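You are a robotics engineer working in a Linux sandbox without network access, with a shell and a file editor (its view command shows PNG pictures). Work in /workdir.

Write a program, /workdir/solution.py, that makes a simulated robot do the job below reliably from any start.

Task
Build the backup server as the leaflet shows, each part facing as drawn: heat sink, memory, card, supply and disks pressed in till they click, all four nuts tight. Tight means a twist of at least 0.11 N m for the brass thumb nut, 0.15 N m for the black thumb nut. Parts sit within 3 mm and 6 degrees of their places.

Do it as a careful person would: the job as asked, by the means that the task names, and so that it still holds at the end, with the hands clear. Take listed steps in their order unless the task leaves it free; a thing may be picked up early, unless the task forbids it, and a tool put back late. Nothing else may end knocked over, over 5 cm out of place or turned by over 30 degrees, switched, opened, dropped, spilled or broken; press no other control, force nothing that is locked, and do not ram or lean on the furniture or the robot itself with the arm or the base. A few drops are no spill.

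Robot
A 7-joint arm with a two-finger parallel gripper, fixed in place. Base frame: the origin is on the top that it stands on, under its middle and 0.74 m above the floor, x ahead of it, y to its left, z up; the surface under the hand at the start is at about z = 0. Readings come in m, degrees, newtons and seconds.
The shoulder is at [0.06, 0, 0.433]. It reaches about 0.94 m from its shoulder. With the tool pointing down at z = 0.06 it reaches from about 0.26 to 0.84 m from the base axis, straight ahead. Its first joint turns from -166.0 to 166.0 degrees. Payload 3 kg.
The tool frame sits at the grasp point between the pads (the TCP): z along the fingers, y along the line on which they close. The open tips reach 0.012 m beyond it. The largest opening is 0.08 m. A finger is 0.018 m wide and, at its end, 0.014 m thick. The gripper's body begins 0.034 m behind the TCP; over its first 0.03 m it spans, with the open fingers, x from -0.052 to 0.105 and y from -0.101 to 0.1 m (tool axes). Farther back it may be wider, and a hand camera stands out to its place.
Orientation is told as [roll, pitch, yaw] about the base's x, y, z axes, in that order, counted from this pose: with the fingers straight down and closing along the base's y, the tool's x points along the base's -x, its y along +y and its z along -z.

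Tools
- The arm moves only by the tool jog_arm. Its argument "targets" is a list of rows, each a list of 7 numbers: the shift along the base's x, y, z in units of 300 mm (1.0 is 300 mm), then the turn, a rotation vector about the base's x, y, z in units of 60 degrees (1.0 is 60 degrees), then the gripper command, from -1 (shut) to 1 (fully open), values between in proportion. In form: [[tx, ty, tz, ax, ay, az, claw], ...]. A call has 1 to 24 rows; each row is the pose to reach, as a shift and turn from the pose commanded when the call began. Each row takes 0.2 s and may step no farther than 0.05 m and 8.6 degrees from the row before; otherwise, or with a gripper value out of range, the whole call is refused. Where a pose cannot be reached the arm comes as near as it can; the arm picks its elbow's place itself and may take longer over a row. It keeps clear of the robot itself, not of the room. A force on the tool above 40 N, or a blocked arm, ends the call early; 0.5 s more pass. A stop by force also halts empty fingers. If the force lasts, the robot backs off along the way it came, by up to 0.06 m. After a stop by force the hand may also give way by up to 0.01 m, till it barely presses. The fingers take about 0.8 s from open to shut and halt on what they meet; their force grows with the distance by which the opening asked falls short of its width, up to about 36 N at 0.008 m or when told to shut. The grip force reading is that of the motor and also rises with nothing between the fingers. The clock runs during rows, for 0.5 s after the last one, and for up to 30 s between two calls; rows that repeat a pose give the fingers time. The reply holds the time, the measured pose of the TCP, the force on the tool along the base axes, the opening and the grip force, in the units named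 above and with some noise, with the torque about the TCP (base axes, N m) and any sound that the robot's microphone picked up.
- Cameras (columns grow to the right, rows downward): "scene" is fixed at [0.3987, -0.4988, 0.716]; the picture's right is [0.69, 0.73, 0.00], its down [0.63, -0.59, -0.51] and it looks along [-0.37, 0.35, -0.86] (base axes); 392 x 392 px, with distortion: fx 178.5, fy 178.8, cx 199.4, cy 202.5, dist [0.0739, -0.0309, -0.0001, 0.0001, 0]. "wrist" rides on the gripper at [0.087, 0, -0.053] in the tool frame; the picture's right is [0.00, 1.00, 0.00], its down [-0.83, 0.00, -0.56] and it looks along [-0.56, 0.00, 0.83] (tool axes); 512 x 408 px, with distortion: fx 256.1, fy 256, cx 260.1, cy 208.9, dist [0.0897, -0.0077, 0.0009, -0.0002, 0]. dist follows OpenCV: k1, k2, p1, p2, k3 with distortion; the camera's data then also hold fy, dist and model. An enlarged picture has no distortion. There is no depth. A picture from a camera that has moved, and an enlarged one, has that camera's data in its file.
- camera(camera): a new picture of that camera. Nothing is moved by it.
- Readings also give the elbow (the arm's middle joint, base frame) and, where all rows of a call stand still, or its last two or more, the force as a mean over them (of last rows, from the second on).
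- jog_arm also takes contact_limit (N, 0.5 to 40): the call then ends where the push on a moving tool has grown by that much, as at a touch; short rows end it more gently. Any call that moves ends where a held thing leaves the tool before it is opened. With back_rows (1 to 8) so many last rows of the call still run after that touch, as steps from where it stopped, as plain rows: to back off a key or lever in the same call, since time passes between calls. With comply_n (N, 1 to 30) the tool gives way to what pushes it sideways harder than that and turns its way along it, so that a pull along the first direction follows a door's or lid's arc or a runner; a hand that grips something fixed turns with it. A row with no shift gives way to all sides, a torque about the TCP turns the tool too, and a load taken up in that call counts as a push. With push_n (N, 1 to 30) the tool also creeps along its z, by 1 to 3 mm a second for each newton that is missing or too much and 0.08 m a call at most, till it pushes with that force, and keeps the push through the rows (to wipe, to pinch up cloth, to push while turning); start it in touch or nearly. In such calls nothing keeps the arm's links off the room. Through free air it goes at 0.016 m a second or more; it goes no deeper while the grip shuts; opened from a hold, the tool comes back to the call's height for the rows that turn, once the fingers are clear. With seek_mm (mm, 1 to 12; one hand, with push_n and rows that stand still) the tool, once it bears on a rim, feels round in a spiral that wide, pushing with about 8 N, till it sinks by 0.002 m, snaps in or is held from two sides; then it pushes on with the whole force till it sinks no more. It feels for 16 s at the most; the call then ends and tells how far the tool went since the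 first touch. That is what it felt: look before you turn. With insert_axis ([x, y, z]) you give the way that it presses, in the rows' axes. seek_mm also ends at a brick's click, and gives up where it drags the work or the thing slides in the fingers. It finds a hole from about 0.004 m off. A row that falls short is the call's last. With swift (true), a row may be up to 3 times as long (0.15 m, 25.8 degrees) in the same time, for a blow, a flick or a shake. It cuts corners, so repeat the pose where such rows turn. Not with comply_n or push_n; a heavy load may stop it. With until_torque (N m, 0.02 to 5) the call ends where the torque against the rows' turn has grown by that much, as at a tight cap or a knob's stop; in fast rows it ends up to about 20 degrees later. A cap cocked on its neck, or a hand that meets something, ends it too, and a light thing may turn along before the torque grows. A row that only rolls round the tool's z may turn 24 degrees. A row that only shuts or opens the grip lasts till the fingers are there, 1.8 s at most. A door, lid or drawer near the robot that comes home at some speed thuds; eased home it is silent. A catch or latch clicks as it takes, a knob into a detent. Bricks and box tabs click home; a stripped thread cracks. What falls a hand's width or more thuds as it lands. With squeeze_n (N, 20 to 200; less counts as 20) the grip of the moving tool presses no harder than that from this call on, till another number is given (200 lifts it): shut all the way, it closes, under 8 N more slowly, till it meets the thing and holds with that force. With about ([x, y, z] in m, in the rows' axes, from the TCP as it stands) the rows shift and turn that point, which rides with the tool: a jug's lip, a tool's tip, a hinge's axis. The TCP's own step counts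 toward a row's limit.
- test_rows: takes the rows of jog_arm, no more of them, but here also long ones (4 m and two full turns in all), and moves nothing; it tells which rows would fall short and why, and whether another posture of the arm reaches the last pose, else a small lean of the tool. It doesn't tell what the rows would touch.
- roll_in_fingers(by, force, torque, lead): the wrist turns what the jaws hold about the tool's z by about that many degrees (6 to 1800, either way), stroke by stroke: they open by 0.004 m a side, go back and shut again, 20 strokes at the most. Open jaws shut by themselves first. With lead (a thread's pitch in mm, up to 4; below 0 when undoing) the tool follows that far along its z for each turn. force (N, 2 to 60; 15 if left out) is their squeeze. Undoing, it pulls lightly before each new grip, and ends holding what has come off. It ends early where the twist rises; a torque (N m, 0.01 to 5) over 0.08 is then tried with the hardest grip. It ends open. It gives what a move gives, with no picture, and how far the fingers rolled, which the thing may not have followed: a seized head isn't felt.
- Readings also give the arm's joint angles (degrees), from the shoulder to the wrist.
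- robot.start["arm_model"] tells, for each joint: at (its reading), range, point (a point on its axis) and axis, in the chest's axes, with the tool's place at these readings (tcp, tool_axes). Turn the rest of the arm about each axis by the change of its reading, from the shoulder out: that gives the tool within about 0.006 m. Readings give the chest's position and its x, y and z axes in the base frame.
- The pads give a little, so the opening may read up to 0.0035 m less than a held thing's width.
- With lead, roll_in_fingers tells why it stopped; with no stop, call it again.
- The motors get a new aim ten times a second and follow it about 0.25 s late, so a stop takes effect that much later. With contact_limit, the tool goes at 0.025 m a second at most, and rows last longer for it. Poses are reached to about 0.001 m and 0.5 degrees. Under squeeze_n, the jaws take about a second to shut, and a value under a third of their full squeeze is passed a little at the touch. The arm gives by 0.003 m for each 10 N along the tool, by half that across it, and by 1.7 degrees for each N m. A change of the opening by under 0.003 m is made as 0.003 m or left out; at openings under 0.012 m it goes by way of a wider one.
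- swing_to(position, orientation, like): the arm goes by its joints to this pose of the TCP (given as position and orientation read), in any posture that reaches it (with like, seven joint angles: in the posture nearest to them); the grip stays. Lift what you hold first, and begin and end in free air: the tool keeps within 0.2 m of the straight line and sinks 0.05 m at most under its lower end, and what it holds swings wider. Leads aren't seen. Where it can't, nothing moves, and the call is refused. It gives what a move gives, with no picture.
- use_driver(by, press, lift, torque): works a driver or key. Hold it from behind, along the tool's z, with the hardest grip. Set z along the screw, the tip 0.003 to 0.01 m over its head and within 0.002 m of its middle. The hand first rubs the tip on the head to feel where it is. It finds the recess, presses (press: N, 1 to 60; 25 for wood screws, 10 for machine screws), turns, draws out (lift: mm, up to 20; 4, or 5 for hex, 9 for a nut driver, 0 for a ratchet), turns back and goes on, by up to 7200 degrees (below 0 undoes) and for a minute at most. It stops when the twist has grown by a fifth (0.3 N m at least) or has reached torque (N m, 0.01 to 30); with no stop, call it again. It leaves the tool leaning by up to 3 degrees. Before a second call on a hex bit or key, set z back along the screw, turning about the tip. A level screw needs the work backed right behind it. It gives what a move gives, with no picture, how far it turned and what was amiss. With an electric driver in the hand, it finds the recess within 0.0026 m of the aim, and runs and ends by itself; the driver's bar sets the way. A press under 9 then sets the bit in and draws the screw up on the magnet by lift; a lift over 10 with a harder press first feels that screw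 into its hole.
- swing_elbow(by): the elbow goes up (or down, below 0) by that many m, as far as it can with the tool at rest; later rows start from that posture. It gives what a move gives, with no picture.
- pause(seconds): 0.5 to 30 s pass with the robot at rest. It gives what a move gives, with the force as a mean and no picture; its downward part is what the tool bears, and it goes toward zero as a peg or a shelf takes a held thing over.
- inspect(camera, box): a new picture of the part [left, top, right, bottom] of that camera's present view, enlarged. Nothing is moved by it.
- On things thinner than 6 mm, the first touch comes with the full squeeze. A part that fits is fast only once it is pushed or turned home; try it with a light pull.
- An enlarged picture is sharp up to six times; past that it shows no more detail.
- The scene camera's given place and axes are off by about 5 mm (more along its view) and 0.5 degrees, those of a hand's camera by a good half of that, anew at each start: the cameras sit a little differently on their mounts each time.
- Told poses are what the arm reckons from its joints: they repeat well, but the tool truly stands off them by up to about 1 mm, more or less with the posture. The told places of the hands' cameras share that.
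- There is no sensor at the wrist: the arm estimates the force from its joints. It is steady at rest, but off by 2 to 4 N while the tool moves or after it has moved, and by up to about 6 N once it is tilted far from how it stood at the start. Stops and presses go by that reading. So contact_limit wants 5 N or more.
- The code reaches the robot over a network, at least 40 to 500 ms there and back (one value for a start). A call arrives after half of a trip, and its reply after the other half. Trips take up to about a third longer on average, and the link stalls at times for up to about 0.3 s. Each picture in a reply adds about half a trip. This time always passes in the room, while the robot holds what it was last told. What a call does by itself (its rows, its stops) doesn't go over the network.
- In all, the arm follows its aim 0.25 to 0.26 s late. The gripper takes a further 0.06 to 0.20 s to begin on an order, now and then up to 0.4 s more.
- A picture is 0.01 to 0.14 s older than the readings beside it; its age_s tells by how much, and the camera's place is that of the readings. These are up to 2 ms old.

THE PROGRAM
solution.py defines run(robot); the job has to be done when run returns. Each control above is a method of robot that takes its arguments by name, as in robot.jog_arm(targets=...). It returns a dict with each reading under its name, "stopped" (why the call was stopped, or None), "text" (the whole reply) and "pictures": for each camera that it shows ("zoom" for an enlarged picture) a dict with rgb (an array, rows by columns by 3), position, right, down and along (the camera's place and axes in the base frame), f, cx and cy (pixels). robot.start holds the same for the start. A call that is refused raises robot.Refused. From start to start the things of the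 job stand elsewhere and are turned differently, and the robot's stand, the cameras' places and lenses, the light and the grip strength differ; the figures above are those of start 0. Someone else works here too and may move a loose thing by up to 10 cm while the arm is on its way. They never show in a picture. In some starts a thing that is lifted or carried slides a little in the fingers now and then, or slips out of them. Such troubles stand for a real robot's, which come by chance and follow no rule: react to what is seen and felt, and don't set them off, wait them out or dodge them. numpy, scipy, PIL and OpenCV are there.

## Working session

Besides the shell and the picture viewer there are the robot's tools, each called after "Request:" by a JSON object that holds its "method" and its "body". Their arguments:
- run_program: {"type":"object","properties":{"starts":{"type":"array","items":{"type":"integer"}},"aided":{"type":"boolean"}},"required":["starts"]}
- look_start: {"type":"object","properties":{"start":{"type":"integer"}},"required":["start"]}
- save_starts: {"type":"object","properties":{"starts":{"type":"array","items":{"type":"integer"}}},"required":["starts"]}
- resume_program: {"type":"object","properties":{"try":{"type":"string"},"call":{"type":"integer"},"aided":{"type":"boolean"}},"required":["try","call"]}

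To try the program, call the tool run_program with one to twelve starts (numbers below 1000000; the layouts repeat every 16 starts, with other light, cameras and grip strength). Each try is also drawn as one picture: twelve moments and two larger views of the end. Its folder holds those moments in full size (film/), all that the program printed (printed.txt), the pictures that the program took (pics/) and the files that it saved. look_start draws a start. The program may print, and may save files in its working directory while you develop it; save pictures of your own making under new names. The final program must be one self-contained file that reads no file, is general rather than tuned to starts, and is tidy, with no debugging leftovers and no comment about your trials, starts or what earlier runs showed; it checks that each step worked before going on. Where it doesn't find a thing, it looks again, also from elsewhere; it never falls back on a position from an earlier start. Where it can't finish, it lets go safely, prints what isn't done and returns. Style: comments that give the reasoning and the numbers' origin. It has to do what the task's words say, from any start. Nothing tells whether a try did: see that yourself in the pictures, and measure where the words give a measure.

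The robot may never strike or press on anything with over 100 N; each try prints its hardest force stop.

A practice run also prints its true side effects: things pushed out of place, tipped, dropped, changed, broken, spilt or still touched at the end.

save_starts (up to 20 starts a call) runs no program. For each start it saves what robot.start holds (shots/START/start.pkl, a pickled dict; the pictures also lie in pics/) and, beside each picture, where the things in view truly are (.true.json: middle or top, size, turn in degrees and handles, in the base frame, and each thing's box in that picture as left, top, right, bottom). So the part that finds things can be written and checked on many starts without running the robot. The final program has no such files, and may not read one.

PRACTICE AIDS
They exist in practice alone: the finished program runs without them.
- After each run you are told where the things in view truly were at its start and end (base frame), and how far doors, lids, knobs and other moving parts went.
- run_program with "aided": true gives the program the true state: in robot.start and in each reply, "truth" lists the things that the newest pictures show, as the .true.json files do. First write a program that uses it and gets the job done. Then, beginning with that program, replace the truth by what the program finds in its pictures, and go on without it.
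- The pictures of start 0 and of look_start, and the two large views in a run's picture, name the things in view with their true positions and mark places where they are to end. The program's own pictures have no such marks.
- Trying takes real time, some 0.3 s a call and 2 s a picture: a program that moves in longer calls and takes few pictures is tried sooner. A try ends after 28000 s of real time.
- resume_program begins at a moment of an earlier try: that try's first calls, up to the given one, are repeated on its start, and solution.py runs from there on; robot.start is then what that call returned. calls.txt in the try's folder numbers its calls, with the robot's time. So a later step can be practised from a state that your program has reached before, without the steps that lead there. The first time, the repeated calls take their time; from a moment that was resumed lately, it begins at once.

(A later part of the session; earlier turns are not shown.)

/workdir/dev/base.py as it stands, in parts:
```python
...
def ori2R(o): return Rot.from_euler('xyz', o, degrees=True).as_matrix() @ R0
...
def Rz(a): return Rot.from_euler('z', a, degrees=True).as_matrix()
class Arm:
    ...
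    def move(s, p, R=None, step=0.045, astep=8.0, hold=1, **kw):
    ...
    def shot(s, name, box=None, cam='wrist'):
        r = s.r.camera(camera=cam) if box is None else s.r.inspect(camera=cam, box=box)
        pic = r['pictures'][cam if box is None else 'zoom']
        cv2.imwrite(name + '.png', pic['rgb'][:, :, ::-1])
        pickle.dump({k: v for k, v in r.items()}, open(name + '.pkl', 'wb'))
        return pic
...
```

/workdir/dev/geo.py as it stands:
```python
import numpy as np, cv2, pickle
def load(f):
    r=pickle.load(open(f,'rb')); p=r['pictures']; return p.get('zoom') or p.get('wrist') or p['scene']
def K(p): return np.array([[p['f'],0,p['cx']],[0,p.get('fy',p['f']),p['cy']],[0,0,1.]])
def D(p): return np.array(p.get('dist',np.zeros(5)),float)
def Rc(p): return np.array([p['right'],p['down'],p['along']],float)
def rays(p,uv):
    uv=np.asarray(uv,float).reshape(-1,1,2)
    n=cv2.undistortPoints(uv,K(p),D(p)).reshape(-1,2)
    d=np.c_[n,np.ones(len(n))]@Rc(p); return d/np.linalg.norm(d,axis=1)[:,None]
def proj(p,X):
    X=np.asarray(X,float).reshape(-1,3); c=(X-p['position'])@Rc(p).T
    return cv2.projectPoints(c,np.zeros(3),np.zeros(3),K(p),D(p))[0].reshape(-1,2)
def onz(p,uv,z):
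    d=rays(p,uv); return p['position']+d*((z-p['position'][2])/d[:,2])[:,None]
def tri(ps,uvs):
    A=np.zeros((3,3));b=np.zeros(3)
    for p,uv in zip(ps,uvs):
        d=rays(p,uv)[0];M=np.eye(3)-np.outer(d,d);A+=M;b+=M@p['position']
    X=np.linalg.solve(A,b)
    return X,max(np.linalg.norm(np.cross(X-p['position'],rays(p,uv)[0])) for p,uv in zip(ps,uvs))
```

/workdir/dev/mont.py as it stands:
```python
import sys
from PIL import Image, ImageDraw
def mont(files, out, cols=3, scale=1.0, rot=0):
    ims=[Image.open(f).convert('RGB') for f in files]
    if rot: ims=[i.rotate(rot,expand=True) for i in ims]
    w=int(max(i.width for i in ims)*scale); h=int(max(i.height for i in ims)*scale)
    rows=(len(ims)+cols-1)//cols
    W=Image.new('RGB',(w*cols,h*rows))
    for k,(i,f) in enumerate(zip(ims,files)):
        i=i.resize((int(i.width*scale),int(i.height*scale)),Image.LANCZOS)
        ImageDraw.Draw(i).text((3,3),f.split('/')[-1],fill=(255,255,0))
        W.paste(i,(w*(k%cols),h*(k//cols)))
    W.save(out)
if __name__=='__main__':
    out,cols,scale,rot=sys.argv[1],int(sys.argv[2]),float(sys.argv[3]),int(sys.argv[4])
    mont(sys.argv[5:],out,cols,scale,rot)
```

View /workdir/pics/m.png

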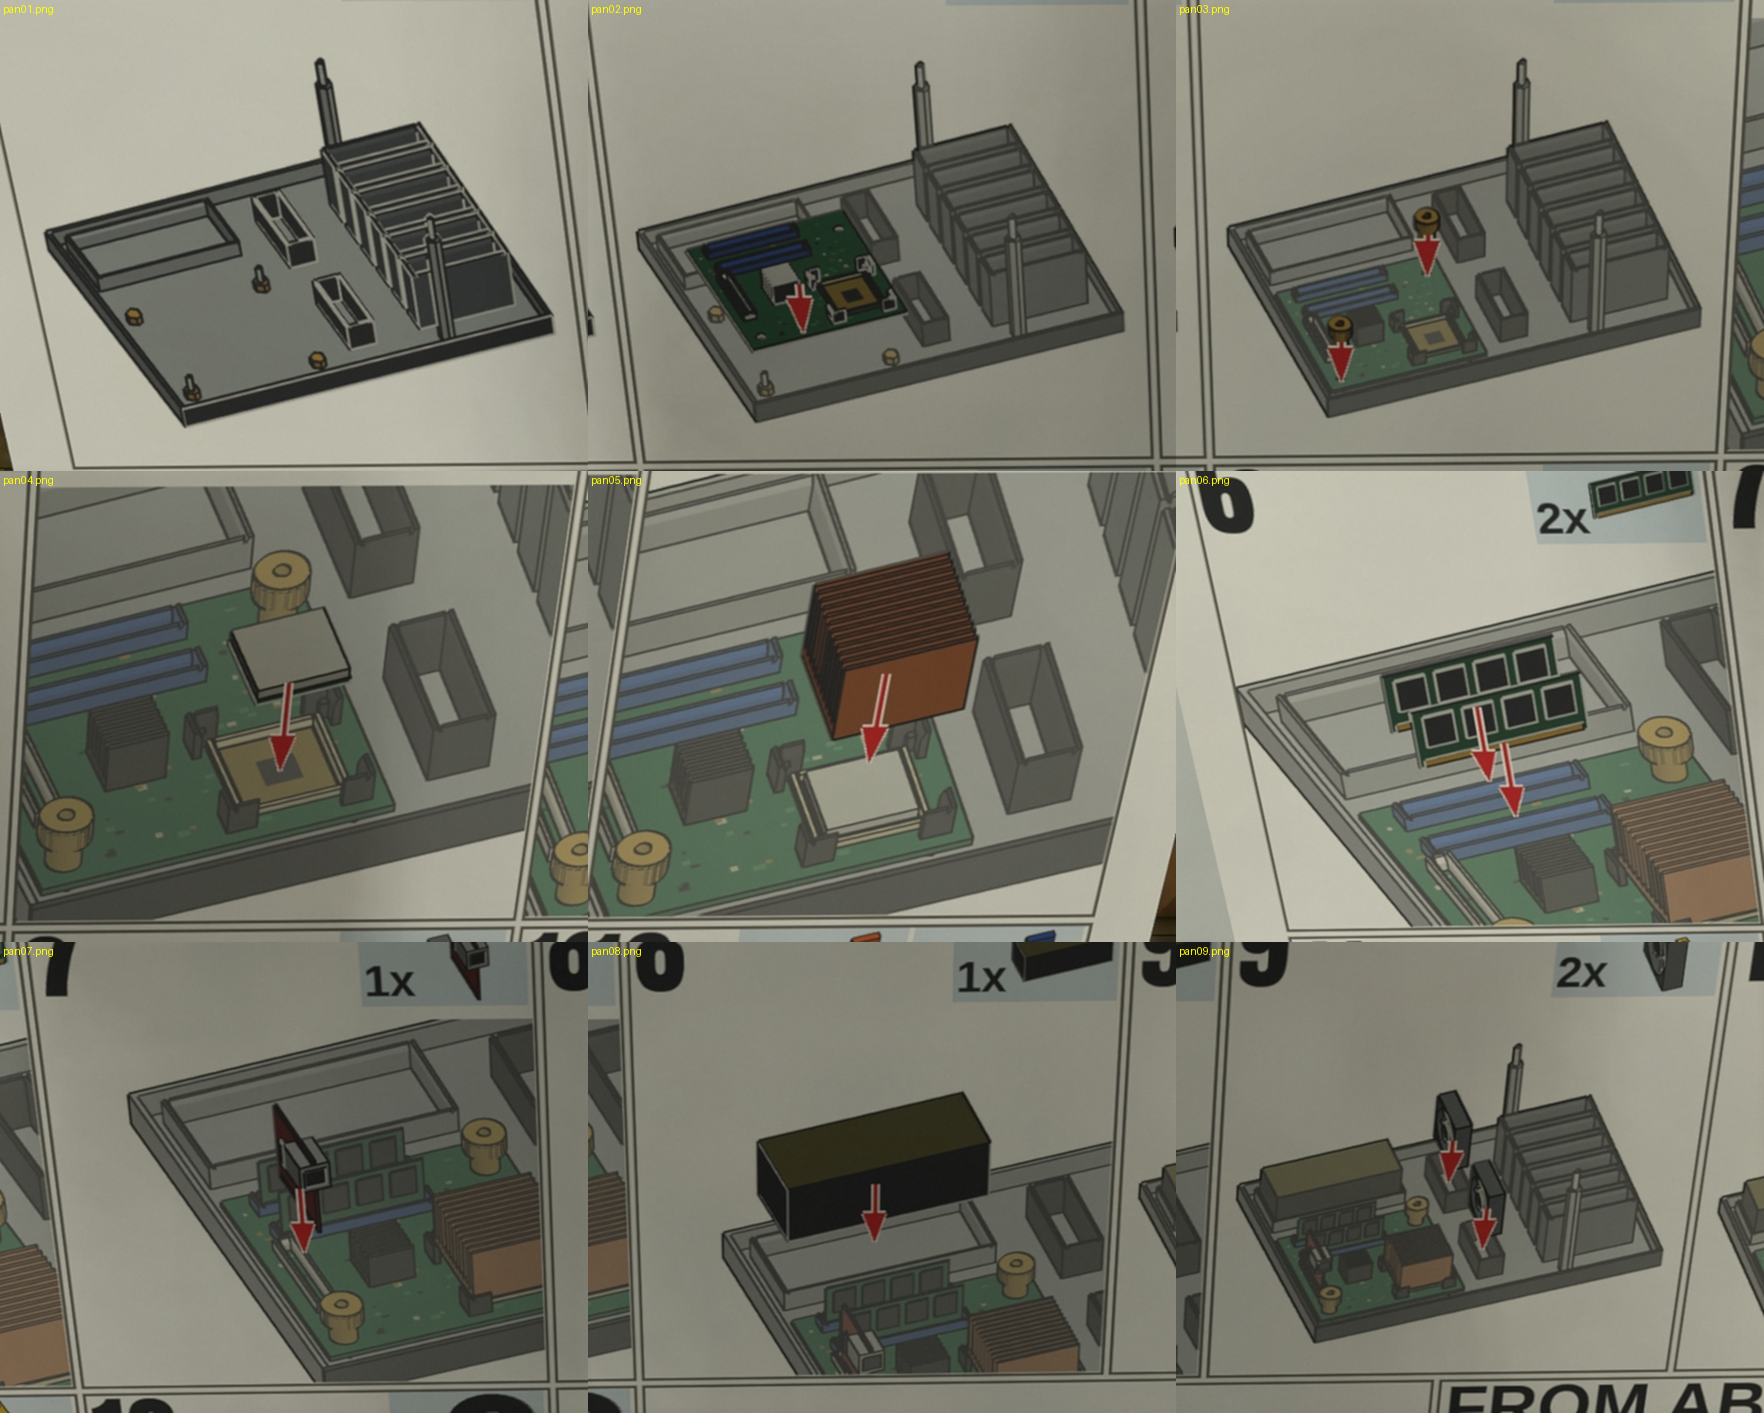

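View /workdir/pics/m2.png

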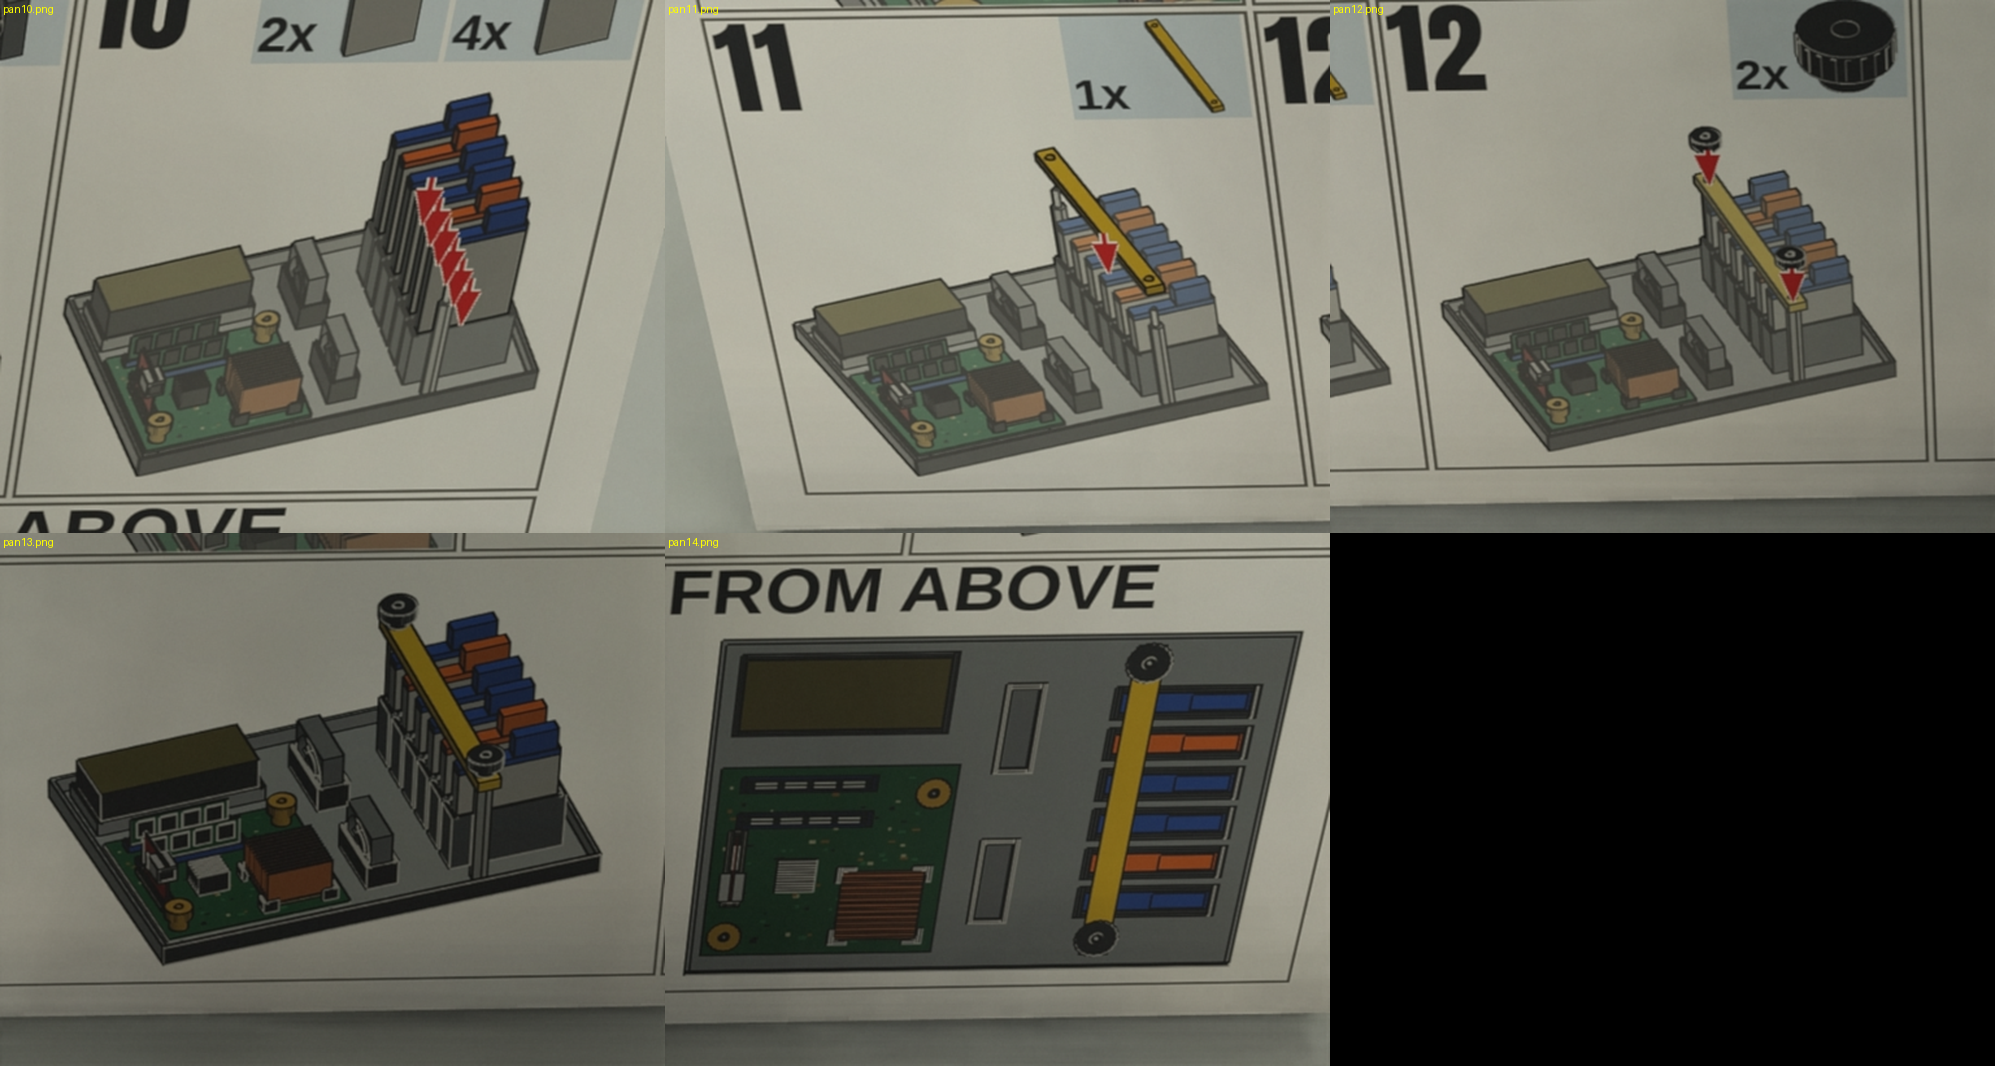

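```bash
cd /workdir; cat > dev/ortho.py <<'EOF'
from geo import *
def ortho(pics, origin, yaw, z, xr, yr, res=0.0002, grid=0.01):
    """top view in a frame (origin, yaw): local x to the right, local y up"""
    xs=np.arange(xr[0],xr[1],res); ys=np.arange(yr[1],yr[0],-res)
    X,Y=np.meshgrid(xs,ys); c,s=np.cos(np.radians(yaw)),np.sin(np.radians(yaw))
    P=np.stack([origin[0]+c*X-s*Y,origin[1]+s*X+c*Y,np.full(X.shape,z)],-1).reshape(-1,3)
    out=np.zeros(X.shape+(3,),np.uint8)
    for p in pics:
        cc=(P-p['position'])@Rc(p).T; x=cc[:,0]/cc[:,2]; y=cc[:,1]/cc[:,2]
        k=D(p); r2=x*x+y*y; g=1+k[0]*r2+k[1]*r2*r2
        u=(p['f']*x*g+p['cx']).reshape(X.shape).astype(np.float32); v=(p.get('fy',p['f'])*y*g+p['cy']).reshape(X.shape).astype(np.float32)
        h,w=p['rgb'].shape[:2]; m=(u>=0)&(u<=w-1)&(v>=0)&(v<=h-1)
        out[m]=cv2.remap(p['rgb'],u,v,cv2.INTER_CUBIC)[m]
    out=np.ascontiguousarray(out[:,:,::-1])
    if grid:
        for x in np.arange(np.ceil(xr[0]/grid)*grid,xr[1],grid):
            i=int(round((x-xr[0])/res)); cv2.line(out,(i,0),(i,8),(0,255,255)); cv2.putText(out,'%d'%round(x*1000),(i-10,20),0,0.35,(0,255,255))
        for y in np.arange(np.ceil(yr[0]/grid)*grid,yr[1],grid):
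            i=int(round((yr[1]-y)/res)); cv2.line(out,(0,i),(8,i),(0,255,255)); cv2.putText(out,'%d'%round(y*1000),(10,i+4),0,0.35,(0,255,255))
    return out
EOF
cd dev; python3 -c "
from ortho import *
d='../runs/004_start1/'
L=lambda n:[load(d+n+'.pkl')]+[load(d+f'{n}{i}{j}.pkl') for i in range(3) for j in range(3)]
cv2.imwrite('../pics/m.png',ortho(L('ch'),(0.32,-0.035),-87,0.003,(-0.18,0.18),(-0.14,0.14),0.00028))
cv2.imwrite('../pics/m2.png',ortho(L('ml'),(0.29,0.29),-90,0.012,(-0.14,0.15),(-0.2,0.16),0.00028))
"
```

```text
(no output)
```

View /workdir/pics/m.png

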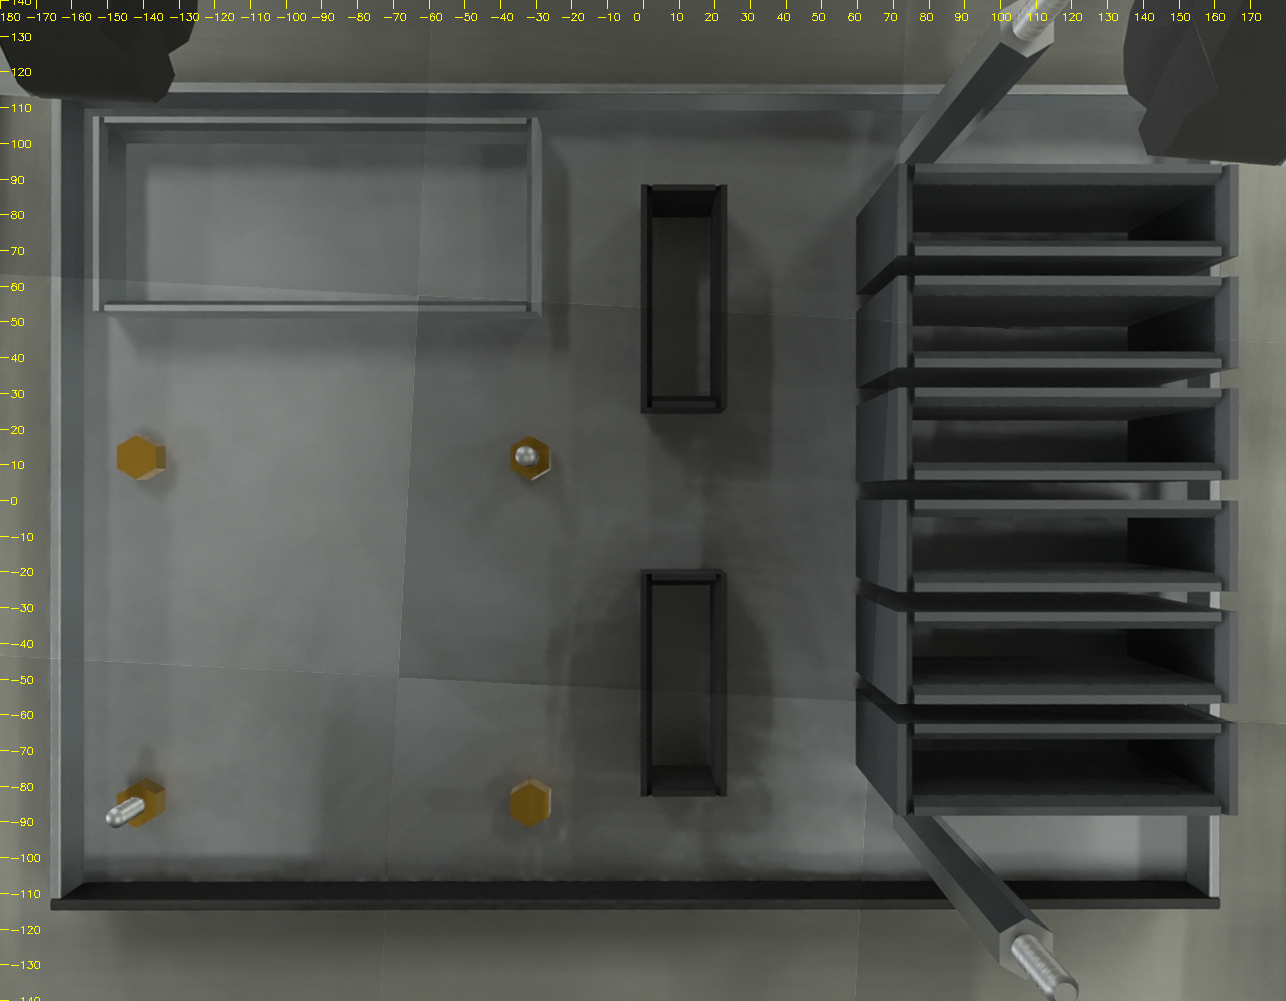

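View /workdir/pics/m2.png

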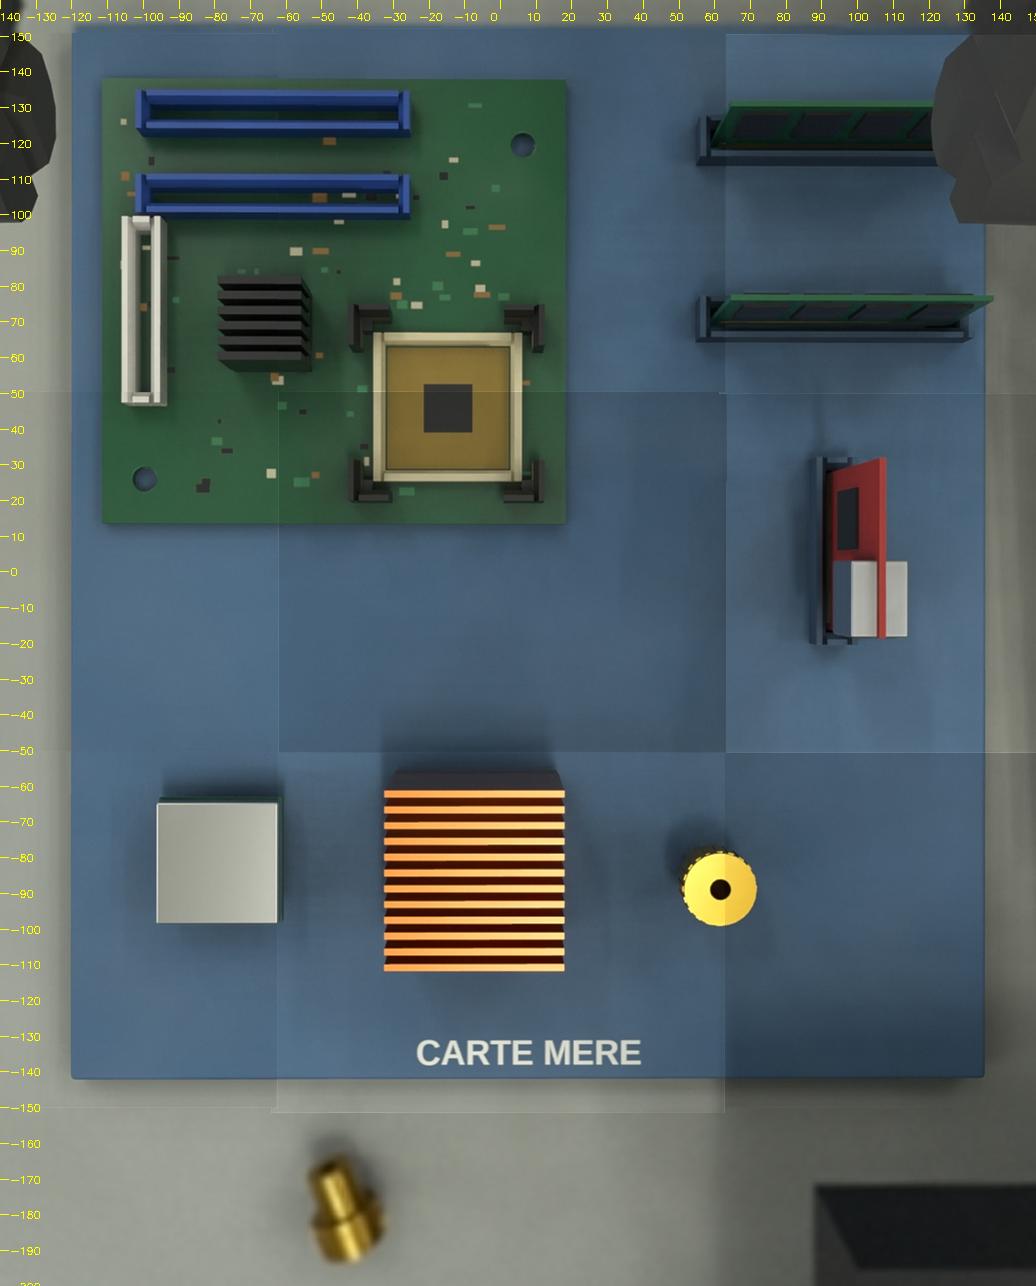

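```bash
cd /workdir/dev; python3 -c "
from ortho import *
d='../runs/004_start1/'
L=lambda n:[load(d+n+'.pkl')]+[load(d+f'{n}{i}{j}.pkl') for i in range(3) for j in range(3)]
cv2.imwrite('../pics/m.png',ortho(L('mr'),(0.30,-0.35),-90,0.012,(-0.17,0.17),(-0.2,0.25),0.0004))
import json
for s in range(16):
    seen=set()
    for c in ['scene','wrist']:
        for t in json.load(open(f'../shots/{s}/pics/000_{c}.true.json'))['things']:
            k=(t['name'],tuple(t['centre']))
            if k in seen: continue
            seen.add(k)
            if t['tilt'] or 'nut' in t['name']: print(s,t['name'],t['centre'],t['yaw'],t['tilt'],t['size'],t['foot_top_z'])
r=pickle.load(open(d+'mr.pkl','rb')); print(r['truth'][:2] if isinstance(r['truth'],list) else r['truth'])
"
```

```text
0 black thumb nut [0.243, -0.359, 0.017] -136.0 0 [0.023, 0.022, 0.018] [0.008, 0.026]
1 brass thumb nut [0.111, 0.333, 0.009] -69.0 90 [0.018, 0.017, 0.022] [0.0, 0.017]
1 black thumb nut [0.246, -0.429, 0.017] -148.0 0 [0.023, 0.022, 0.018] [0.008, 0.026]
2 brass thumb nut [0.104, 0.244, 0.009] -39.0 90 [0.018, 0.017, 0.022] [0.0, 0.017]
2 brass thumb nut [0.205, 0.23, 0.019] -90.0 0 [0.018, 0.017, 0.022] [0.008, 0.03]
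3 brass thumb nut [0.195, 0.234, 0.019] -89.0 0 [0.018, 0.017, 0.022] [0.008, 0.03]
3 brass thumb nut [0.197, 0.184, 0.019] -89.0 0 [0.018, 0.017, 0.022] [0.008, 0.03]
4 brass thumb nut [0.155, 0.28, 0.019] -90.0 0 [0.018, 0.017, 0.022] [0.008, 0.03]
4 brass thumb nut [0.155, 0.23, 0.019] -90.0 0 [0.018, 0.017, 0.022] [0.008, 0.03]
5 brass thumb nut [0.113, 0.349, 0.009] 108.0 90 [0.018, 0.017, 0.022] [0.0, 0.017]
5 brass thumb nut [0.111, 0.242, 0.009] -139.0 90 [0.018, 0.017, 0.022] [0.0, 0.017]
6 brass thumb nut [0.112, 0.279, 0.009] -104.0 90 [0.018, 0.017, 0.022] [0.0, 0.017]
6 brass thumb nut [0.207, 0.283, 0.019] -90.0 0 [0.018, 0.017, 0.022] [0.008, 0.03]
7 brass thumb nut [0.089, 0.408, 0.012] -67.0 108 [0.018, 0.017, 0.022] [-0.001, 0.025]
7 brass thumb nut [0.155, 0.23, 0.019] -90.0 0 [0.018, 0.017, 0.022] [0.008, 0.03]
7 power supply [0.06, -0.343, 0.026] -12.0 6 [0.11, 0.044, 0.04] [0.0, 0.051]
9 brass thumb nut [0.052, 0.321, 0.009] -16.0 90 [0.018, 0.017, 0.022] [0.0, 0.017]
10 brass thumb nut [0.088, 0.299, 0.009] 80.0 90 [0.018, 0.017, 0.022] [0.0, 0.017]
10 brass thumb nut [0.205, 0.23, 0.019] -90.0 0 [0.018, 0.017, 0.022] [0.008, 0.03]
11 brass thumb nut [0.204, 0.239, 0.019] -89.0 0 [0.018, 0.017, 0.022] [0.008, 0.03]
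11 brass thumb nut [0.205, 0.189, 0.019] -89.0 0 [0.018, 0.017, 0.022] [0.008, 0.03]
12 brass thumb nut [0.205, 0.33, 0.019] -90.0 0 [0.018, 0.017, 0.022] [0.008, 0.03]
12 brass thumb nut [0.205, 0.28, 0.019] -90.0 0 [0.018, 0.017, 0.022] [0.008, 0.03]
13 brass thumb nut [0.04, 0.312, 0.009] -70.0 90 [0.018, 0.017, 0.022] [0.0, 0.017]
13 brass thumb nut [0.151, 0.241, 0.019] -91.0 0 [0.018, 0.017, 0.022] [0.008, 0.03]
15 brass thumb nut [0.205, 0.33, 0.019] -90.0 0 [0.018, 0.017, 0.022] [0.008, 0.03]
15 brass thumb nut [0.099, 0.288, 0.009] 110.0 90 [0.018, 0.017, 0.022] [0.0, 0.017]
[{'name': 'server chassis', 'centre': [0.32, -0.035, 0.065], 'size': [0.31, 0.219, 0.131], 'yaw': -87.0, 'tilt': 0, 'foot_top_z': [0.0, 0.131]}, {'name': 'mainboard', 'centre': [0.365, 0.335, 0.02], 'size': [0.13, 0.125, 0.023], 'yaw': -90.0, 'tilt': 0, 'foot_top_z': [0.008, 0.031]}]
```

View /workdir/pics/m.png

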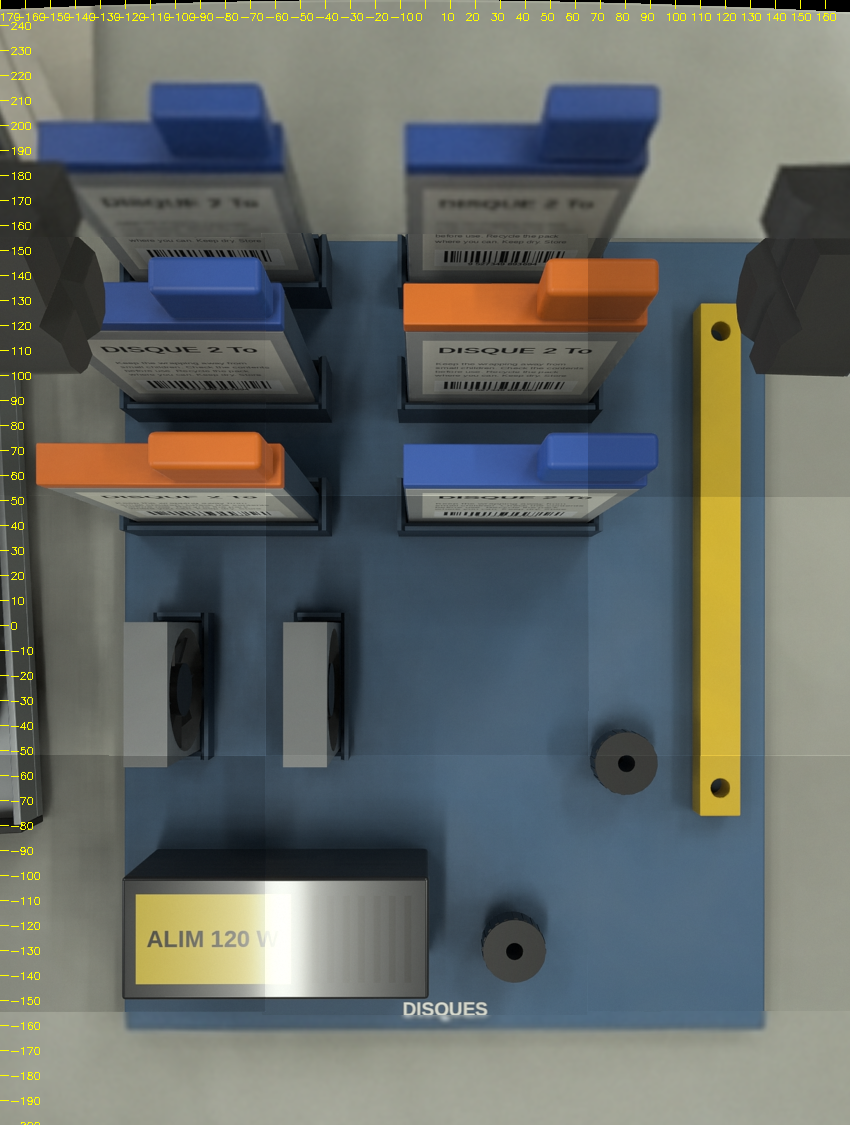

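```bash
cd /workdir
cat dev/base.py > solution.py; cat >> solution.py <<'EOF'
def run(robot):
    a = Arm(robot)
    ch=[t for t in robot.start['truth'] if 'chassis' in t['name']][0]
    c=np.array(ch['centre']); c[2]=0; Rc=Rz(ch['yaw'])
    a.move([0.3,0.0,0.25],ori2R([0,0,0]))
    print(a.last['text'])
    for nm,l in [('stud1',(-.138,-.083,.035)),('cpu',(-.05,-.063,.025)),('chip',(-.1,-.035,.025)),('card',(-.135,-.04,.05)),('fan',(.012,-.05,.045)),('disk',(.1,-.065,.11)),('post',(.075,-.095,.13))]:
        P=c+Rc@np.array(l)
        for yaw in [0,90,-90,180]:
            d=P-a.p
            r=robot.test_rows(targets=[[d[0]/.3,d[1]/.3,0,0,0,yaw/60,1],[d[0]/.3,d[1]/.3,d[2]/.3,0,0,yaw/60,1]])
            print(nm,P.round(3),yaw,r['text'])
    print({k:v for k,v in r.items()})
EOF
```

```text
(no output)
```

Request:
{"method": "run_program", "body": {"starts": [9], "aided": true}}

```text
start 9: the program ran to its end; ended at 16 s after 29 calls; force stops 0; side effects: none; picture: runs/006_start9/film.png
truly, at the start (base frame, m): server chassis middle [0.263, -0.053, 0.065], turned -89.0 degrees; mainboard middle [0.315, 0.335, 0.02], turned -90.0 degrees; cooling fan middle [0.236, -0.391, 0.033], turned -137.0 degrees; cooling fan middle [0.225, -0.31, 0.033], turned -90.0 degrees; clamp bar middle [0.275, -0.468, 0.013], turned -90.0 degrees; brass thumb nut middle [0.052, 0.321, 0.009], turned -16.0 degrees; memory module middle [0.36, 0.195, 0.023], turned -90.0 degrees; memory module middle [0.31, 0.195, 0.023], turned -90.0 degrees; network card middle [0.245, 0.195, 0.031], turned -90.0 degrees; power supply middle [0.137, -0.298, 0.028], turned -90.0 degrees; hard disk middle [0.341, -0.275, 0.068], turned -90.0 degrees; hard disk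 middle [0.295, -0.275, 0.068], turned -90.0 degrees; hard disk middle [0.387, -0.275, 0.068], turned -90.0 degrees; hard disk middle [0.387, -0.38, 0.068], turned -90.0 degrees; hard disk middle [0.341, -0.38, 0.068], turned -90.0 degrees; hard disk middle [0.295, -0.38, 0.068], turned -90.0 degrees
truly, at the end (base frame, m): server chassis middle [0.263, -0.053, 0.065], turned -89.0 degrees; mainboard middle [0.315, 0.335, 0.02], turned -90.0 degrees; cooling fan middle [0.236, -0.391, 0.033], turned -137.0 degrees; cooling fan middle [0.225, -0.31, 0.033], turned -90.0 degrees; clamp bar middle [0.275, -0.468, 0.013], turned -90.0 degrees; brass thumb nut middle [0.052, 0.321, 0.009], turned -16.0 degrees; memory module middle [0.36, 0.195, 0.023], turned -90.0 degrees; memory module middle [0.31, 0.195, 0.023], turned -90.0 degrees; network card middle [0.245, 0.195, 0.031], turned -90.0 degrees; power supply middle [0.137, -0.298, 0.028], turned -90.0 degrees; hard disk middle [0.341, -0.275, 0.068], turned -90.0 degrees; hard disk middle [0.295, -0.275, 0.068], turned -90.0 degrees; hard disk middle [0.387, -0.275, 0.068], turned -90.0 degrees; hard disk middle [0.387, -0.38, 0.068], turned -90.0 degrees; hard disk middle [0.341, -0.38, 0.068], turned -90.0 degrees; hard disk middle [0.295, -0.38, 0.068], turned -90.0 degrees
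hes the last pose)', 'would fall short': 'row 1, 2 (row 1: joint 2, 4 at its end (1 is at the shoulder); short by 0.176 m and 172.0 degrees; another posture of the arm reaches the last pose)', 'truth': [{'name': 'server chassis', 'centre': [0.263, -0.053, 0.065], 'size': [0.31, 0.219, 0.131], 'yaw': -89.0, 'tilt': 0, 'foot_top_z': [0.0, 0.131]}, {'name': 'mainboard', 'centre': [0.315, 0.335, 0.02], 'size': [0.13, 0.125, 0.023], 'yaw': -90.0, 'tilt': 0, 'foot_top_z': [0.008, 0.031]}, {'name': 'cooling fan', 'centre': [0.236, -0.391, 0.033], 'size': [0.015, 0.05, 0.05], 'yaw': -137.0, 'tilt': 0, 'foot_top_z': [0.008, 0.058]}, {'name': 'cooling fan', 'centre': [0.225, -0.31, 0.033], 'size': [0.015, 0.05, 0.05], 'yaw': -90.0, 'tilt': 0, 'foot_top_z': [0.008, 0.058]}, {'name': 'clamp bar', 'centre': [0.275, -0.468, 0.013], 'size': [0.016, 0.202, 0.01], 'yaw': -90.0, 'tilt': 0, 'foot_top_z': [0.008, 0.018]}, {'name': 'brass thumb nut', 'centre': [0.052, 0.321, 0.009], 'size': [0.018, 0.017, 0.022], 'yaw': -16.0, 'tilt': 90, 'foot_top_z': [0.0, 0.017]}, {'name': 'memory module', 'centre': [0.36, 0.195, 0.023], 'size': [0.068, 0.004, 0.03], 'yaw': -90.0, 'tilt': 0, 'foot_top_z': [0.008, 0.038]}, {'name': 'memory module', 'centre': [0.31, 0.195, 0.023], 'size': [0.068, 0.004, 0.03], 'yaw': -90.0, 'tilt': 0, 'foot_top_z': [0.008, 0.038]}, {'name': 'network card', 'centre': [0.245, 0.195, 0.031], 'size': [0.014, 0.044, 0.046], 'yaw': -90.0, 'tilt': 0, 'foot_top_z': [0.008, 0.054]}, {'name': 'power supply', 'centre': [0.137, -0.298, 0.028], 'size': [0.11, 0.044, 0.04], 'yaw': -90.0, 'tilt': 0, 'foot_top_z': [0.008, 0.048]}, {'name': 'hard disk', 'centre': [0.341, -0.275, 0.068], 'size': [0.07, 0.012, 0.12], 'yaw': -90.0, 'tilt': 0, 'foot_top_z': [0.008, 0.128]}, {'name': 'hard disk',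 'centre': [0.295, -0.275, 0.068], 'size': [0.07, 0.012, 0.12], 'yaw': -90.0, 'tilt': 0, 'foot_top_z': [0.008, 0.128]}, {'name': 'hard disk', 'centre': [0.387, -0.275, 0.068], 'size': [0.07, 0.012, 0.12], 'yaw': -90.0, 'tilt': 0, 'foot_top_z': [0.008, 0.128]}, {'name': 'hard disk', 'centre': [0.387, -0.38, 0.068], 'size': [0.07, 0.012, 0.12], 'yaw': -90.0, 'tilt': 0, 'foot_top_z': [0.008, 0.128]}, {'name': 'hard disk', 'centre': [0.341, -0.38, 0.068], 'size': [0.07, 0.012, 0.12], 'yaw': -90.0, 'tilt': 0, 'foot_top_z': [0.008, 0.128]}, {'name': 'hard disk', 'centre': [0.295, -0.38, 0.068], 'size': [0.07, 0.012, 0.12], 'yaw': -90.0, 'tilt': 0, 'foot_top_z': [0.008, 0.128]}], 'pictures': {}}
```

```bash
cd /workdir; d=$(ls -d runs/*|tail -1); cat $d/printed.txt | cut -c1-330
```

```text
time_s: 3.9
position: [0.3015, -0.0868, 0.2506]
orientation: [0.1, 0.0, 0.1]
ft_force: [1.7, -2.5, -0.8]
wrist_torque: [0.3, -0.06, -0.04]
width: 0.0802
grasp_force: 0.1
joint angles: [-76.6, -98.8, 85.4, 173.8, 86.4, 99.4, -70.4]
elbow: [0.0668, 0.3239, 0.3911]
out of reach, approached as far as the arm can: row 8 (row 8: joint 2, 4 at its end (1 is at the shoulder); short by 0.044 m and 0.0 degrees)
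joints allow a turn about the tool's z of: [180.0, -140.0]
chest position: [-0.0, -0.0002, 0.433]
chest axes: [[1.0, 0.0, 0.0], [0.0, 1.0, 0.0], [0.0, 0.0, 1.0]]
stud1 [0.178 0.084 0.035] 0 would fall short: row 1, 2 (row 1: joint 2, 4 at its end (1 is at the shoulder); short by 0.148 m and 0.0 degrees; no clear posture reaches the last pose from here)
stud1 [0.178 0.084 0.035] 90 would fall short: row 1, 2 (row 1: joint 2, 4 at its end (1 is at the shoulder); short by 0.147 m and 89.0 degrees; no clear posture reaches the last pose from here)
stud1 [0.178 0.084 0.035] -90 would fall short: row 1, 2 (row 1: joint 2, 4 at its end (1 is at the shoulder); short by 0.147 m and 89.0 degrees; no clear posture reaches the last pose from here)
stud1 [0.178 0.084 0.035] 180 would fall short: row 1, 2 (row 1: joint 2, 4 at its end (1 is at the shoulder); short by 0.147 m and 177.0 degrees; no clear posture reaches the last pose from here; it does with the tool turned by [0.0, 30.0, 0.0] degrees about the base axes)
cpu [ 0.199 -0.004  0.025] 0 would fall short: row 1, 2 (row 1: joint 2, 4 at its end (1 is at the shoulder); short by 0.1 m and 0.0 degrees; no clear posture reaches the last pose from here; it does with the tool turned by [0.0, 30.0, 0.0] degrees about the base axes)
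cpu [ 0.199 -0.004  0.025] 90 would fall short: row 1, 2 (row 1: joint 2, 4 at its end (1 is at the shoulder); short by 0.1 m and 87.0 degrees; no clear posture reaches the last pose from here)
cpu [ 0.199 -0.004  0.025] -90 would fall short: row 1, 2 (row 1: joint 2, 4 at its end (1 is at the shoulder); short by 0.1 m and 87.0 degrees; no clear posture reaches the last pose from here)
cpu [ 0.199 -0.004  0.025] 180 would fall short: row 1, 2 (row 1: joint 2, 4 at its end (1 is at the shoulder); short by 0.1 m and 174.0 degrees; another posture of the arm reaches the last pose)
chip [0.226 0.046 0.025] 0 would fall short: row 1, 2 (row 1: joint 2, 4 at its end (1 is at the shoulder); short by 0.087 m and 0.0 degrees; no clear posture reaches the last pose from here; it does with the tool turned by [-21.0, 21.0, 0.0] degrees about the base axes)
chip [0.226 0.046 0.025] 90 would fall short: row 1, 2 (row 1: joint 2, 4 at its end (1 is at the shoulder); short by 0.086 m and 87.0 degrees; no clear posture reaches the last pose from here; it does with the tool turned by [-21.0, 21.0, 0.0] degrees about the base axes)
chip [0.226 0.046 0.025] -90 would fall short: row 1, 2 (row 1: joint 2, 4 at its end (1 is at the shoulder); short by 0.086 m and 87.0 degrees; no clear posture reaches the last pose from here; it does with the tool turned by [0.0, 30.0, 0.0] degrees about the base axes)
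chip [0.226 0.046 0.025] 180 would fall short: row 1, 2 (row 1: joint 2, 4 at its end (1 is at the shoulder); short by 0.086 m and 174.0 degrees; another posture of the arm reaches the last pose)
card [0.221 0.081 0.05 ] 0 would fall short: row 1, 2 (row 1: joint 2, 4 at its end (1 is at the shoulder); short by 0.112 m and 0.0 degrees; no clear posture reaches the last pose from here; it does with the tool turned by [0.0, 30.0, 0.0] degrees about the base axes)
card [0.221 0.081 0.05 ] 90 would fall short: row 1, 2 (row 1: joint 2, 4 at its end (1 is at the shoulder); short by 0.112 m and 87.0 degrees; no clear posture reaches the last pose from here; it does with the tool turned by [0.0, 30.0, 0.0] degrees about the base axes)
card [0.221 0.081 0.05 ] -90 would fall short: row 1, 2 (row 1: joint 2, 4 at its end (1 is at the shoulder); short by 0.112 m and 87.0 degrees; no clear posture reaches the last pose from here; it does with the tool turned by [0.0, 30.0, 0.0] degrees about the base axes)
card [0.221 0.081 0.05 ] 180 would fall short: row 1, 2 (row 1: joint 2, 4 at its end (1 is at the shoulder); short by 0.112 m and 174.0 degrees; another posture of the arm reaches the last pose)
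fan [ 0.213 -0.066  0.045] 0 would fall short: row 1, 2 (row 1: joint 2, 4 at its end (1 is at the shoulder); short by 0.107 m and 0.0 degrees; another posture of the arm reaches the last pose)
fan [ 0.213 -0.066  0.045] 90 would fall short: row 1, 2 (row 1: joint 2, 4 at its end (1 is at the shoulder); short by 0.104 m and 85.0 degrees; another posture of the arm reaches the last pose)
fan [ 0.213 -0.066  0.045] -90 would fall short: row 1, 2 (row 1: joint 2, 4 at its end (1 is at the shoulder); short by 0.104 m and 85.0 degrees; another posture of the arm reaches the last pose)
fan [ 0.213 -0.066  0.045] 180 would fall short: row 1, 2 (row 1: joint 2, 4 at its end (1 is at the shoulder); short by 0.103 m and 169.0 degrees; another posture of the arm reaches the last pose)
disk [ 0.2   -0.154  0.11 ] 0 would fall short: row 1 (row 1: joint 2, 4 at its end (1 is at the shoulder); short by 0.173 m and 0.0 degrees; another posture of the arm reaches the last pose)
disk [ 0.2   -0.154  0.11 ] 90 would fall short: row 1 (row 1: joint 2, 4 at its end (1 is at the shoulder); short by 0.167 m and 82.0 degrees; another posture of the arm reaches the last pose)
disk [ 0.2   -0.154  0.11 ] -90 would fall short: row 1 (row 1: joint 2, 4 at its end (1 is at the shoulder); short by 0.167 m and 82.0 degrees; another posture of the arm reaches the last pose)
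disk [ 0.2   -0.154  0.11 ] 180 would fall short: row 1, 2 (row 1: joint 2, 4 at its end (1 is at the shoulder); short by 0.167 m and 163.0 degrees; another posture of the arm reaches the last pose)
post [ 0.169 -0.13   0.13 ] 0 would fall short: row 1, 2 (row 1: joint 2, 4 at its end (1 is at the shoulder); short by 0.182 m and 0.0 degrees; another posture of the arm reaches the last pose)
post [ 0.169 -0.13   0.13 ] 90 would fall short: row 1, 2 (row 1: joint 2, 4 at its end (1 is at the shoulder); short by 0.179 m and 87.0 degrees; another posture of the arm reaches the last pose)
post [ 0.169 -0.13   0.13 ] -90 would fall short: row 1, 2 (row 1: joint 2, 4 at its end (1 is at the shoulder); short by 0.179 m and 87.0 degrees; another posture of the arm reaches the last pose)
post [ 0.169 -0.13   0.13 ] 180 would fall short: row 1, 2 (row 1: joint 2, 4 at its end (1 is at the shoulder); short by 0.176 m and 172.0 degrees; another posture of the arm reaches the last pose)
{'stopped': None, 'text': 'would fall short: row 1, 2 (row 1: joint 2, 4 at its end (1 is at the shoulder); short by 0.176 m and 172.0 degrees; another posture of the arm reaches the last pose)', 'would fall short': 'row 1, 2 (row 1: joint 2, 4 at its end (1 is at the shoulder); short by 0.176 m and 172.0 degrees; another postur
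```

```bash
cd /workdir; cat >> dev/base.py <<'EOF'
def brief(r):
    return ' | '.join(l for l in r['text'].split('\n') if not l.startswith(('chest','elbow')))
def grip(a, claw, n=2, **kw):
    a.claw = claw
    a.last = a.r.jog_arm(targets=[[0,0,0,0,0,0,claw]]*n, **kw); return a.last
EOF
cat dev/base.py > solution.py; cat >> solution.py <<'EOF'
def run(robot):
    a = Arm(robot)
    ch=[t for t in robot.start['truth'] if 'chassis' in t['name']][0]
    c=np.array(ch['centre']); c[2]=0; Rc=Rz(ch['yaw'])
    a.move([0.38,-0.3,0.27],ori2R([0,0,0]))
    print(brief(a.move([0.38,-0.03,0.25],ori2R([0,0,0]))))
    a.shot('before')
    P=c+Rc@np.array([0.011,0.055,0.02])
    a.claw=0.0
    R=ori2R([0,0,ch['yaw']+90])
    print(brief(a.move(P+[0.01,0,0.1],R)))
    print(brief(a.move(P+[0,0,0.04],R)));a.shot('above')
    print(brief(a.move(P,R,contact_limit=10)));a.shot('at')
    print(brief(grip(a,-1)))
    for i in range(4):
        print(brief(a.move(a.p+[0.02,0,0],step=0.01)))
    print(brief(grip(a,0)))
    print(brief(a.move(a.p+[0,0,0.2])));a.shot('after')
EOF
```

```text
(no output)
```

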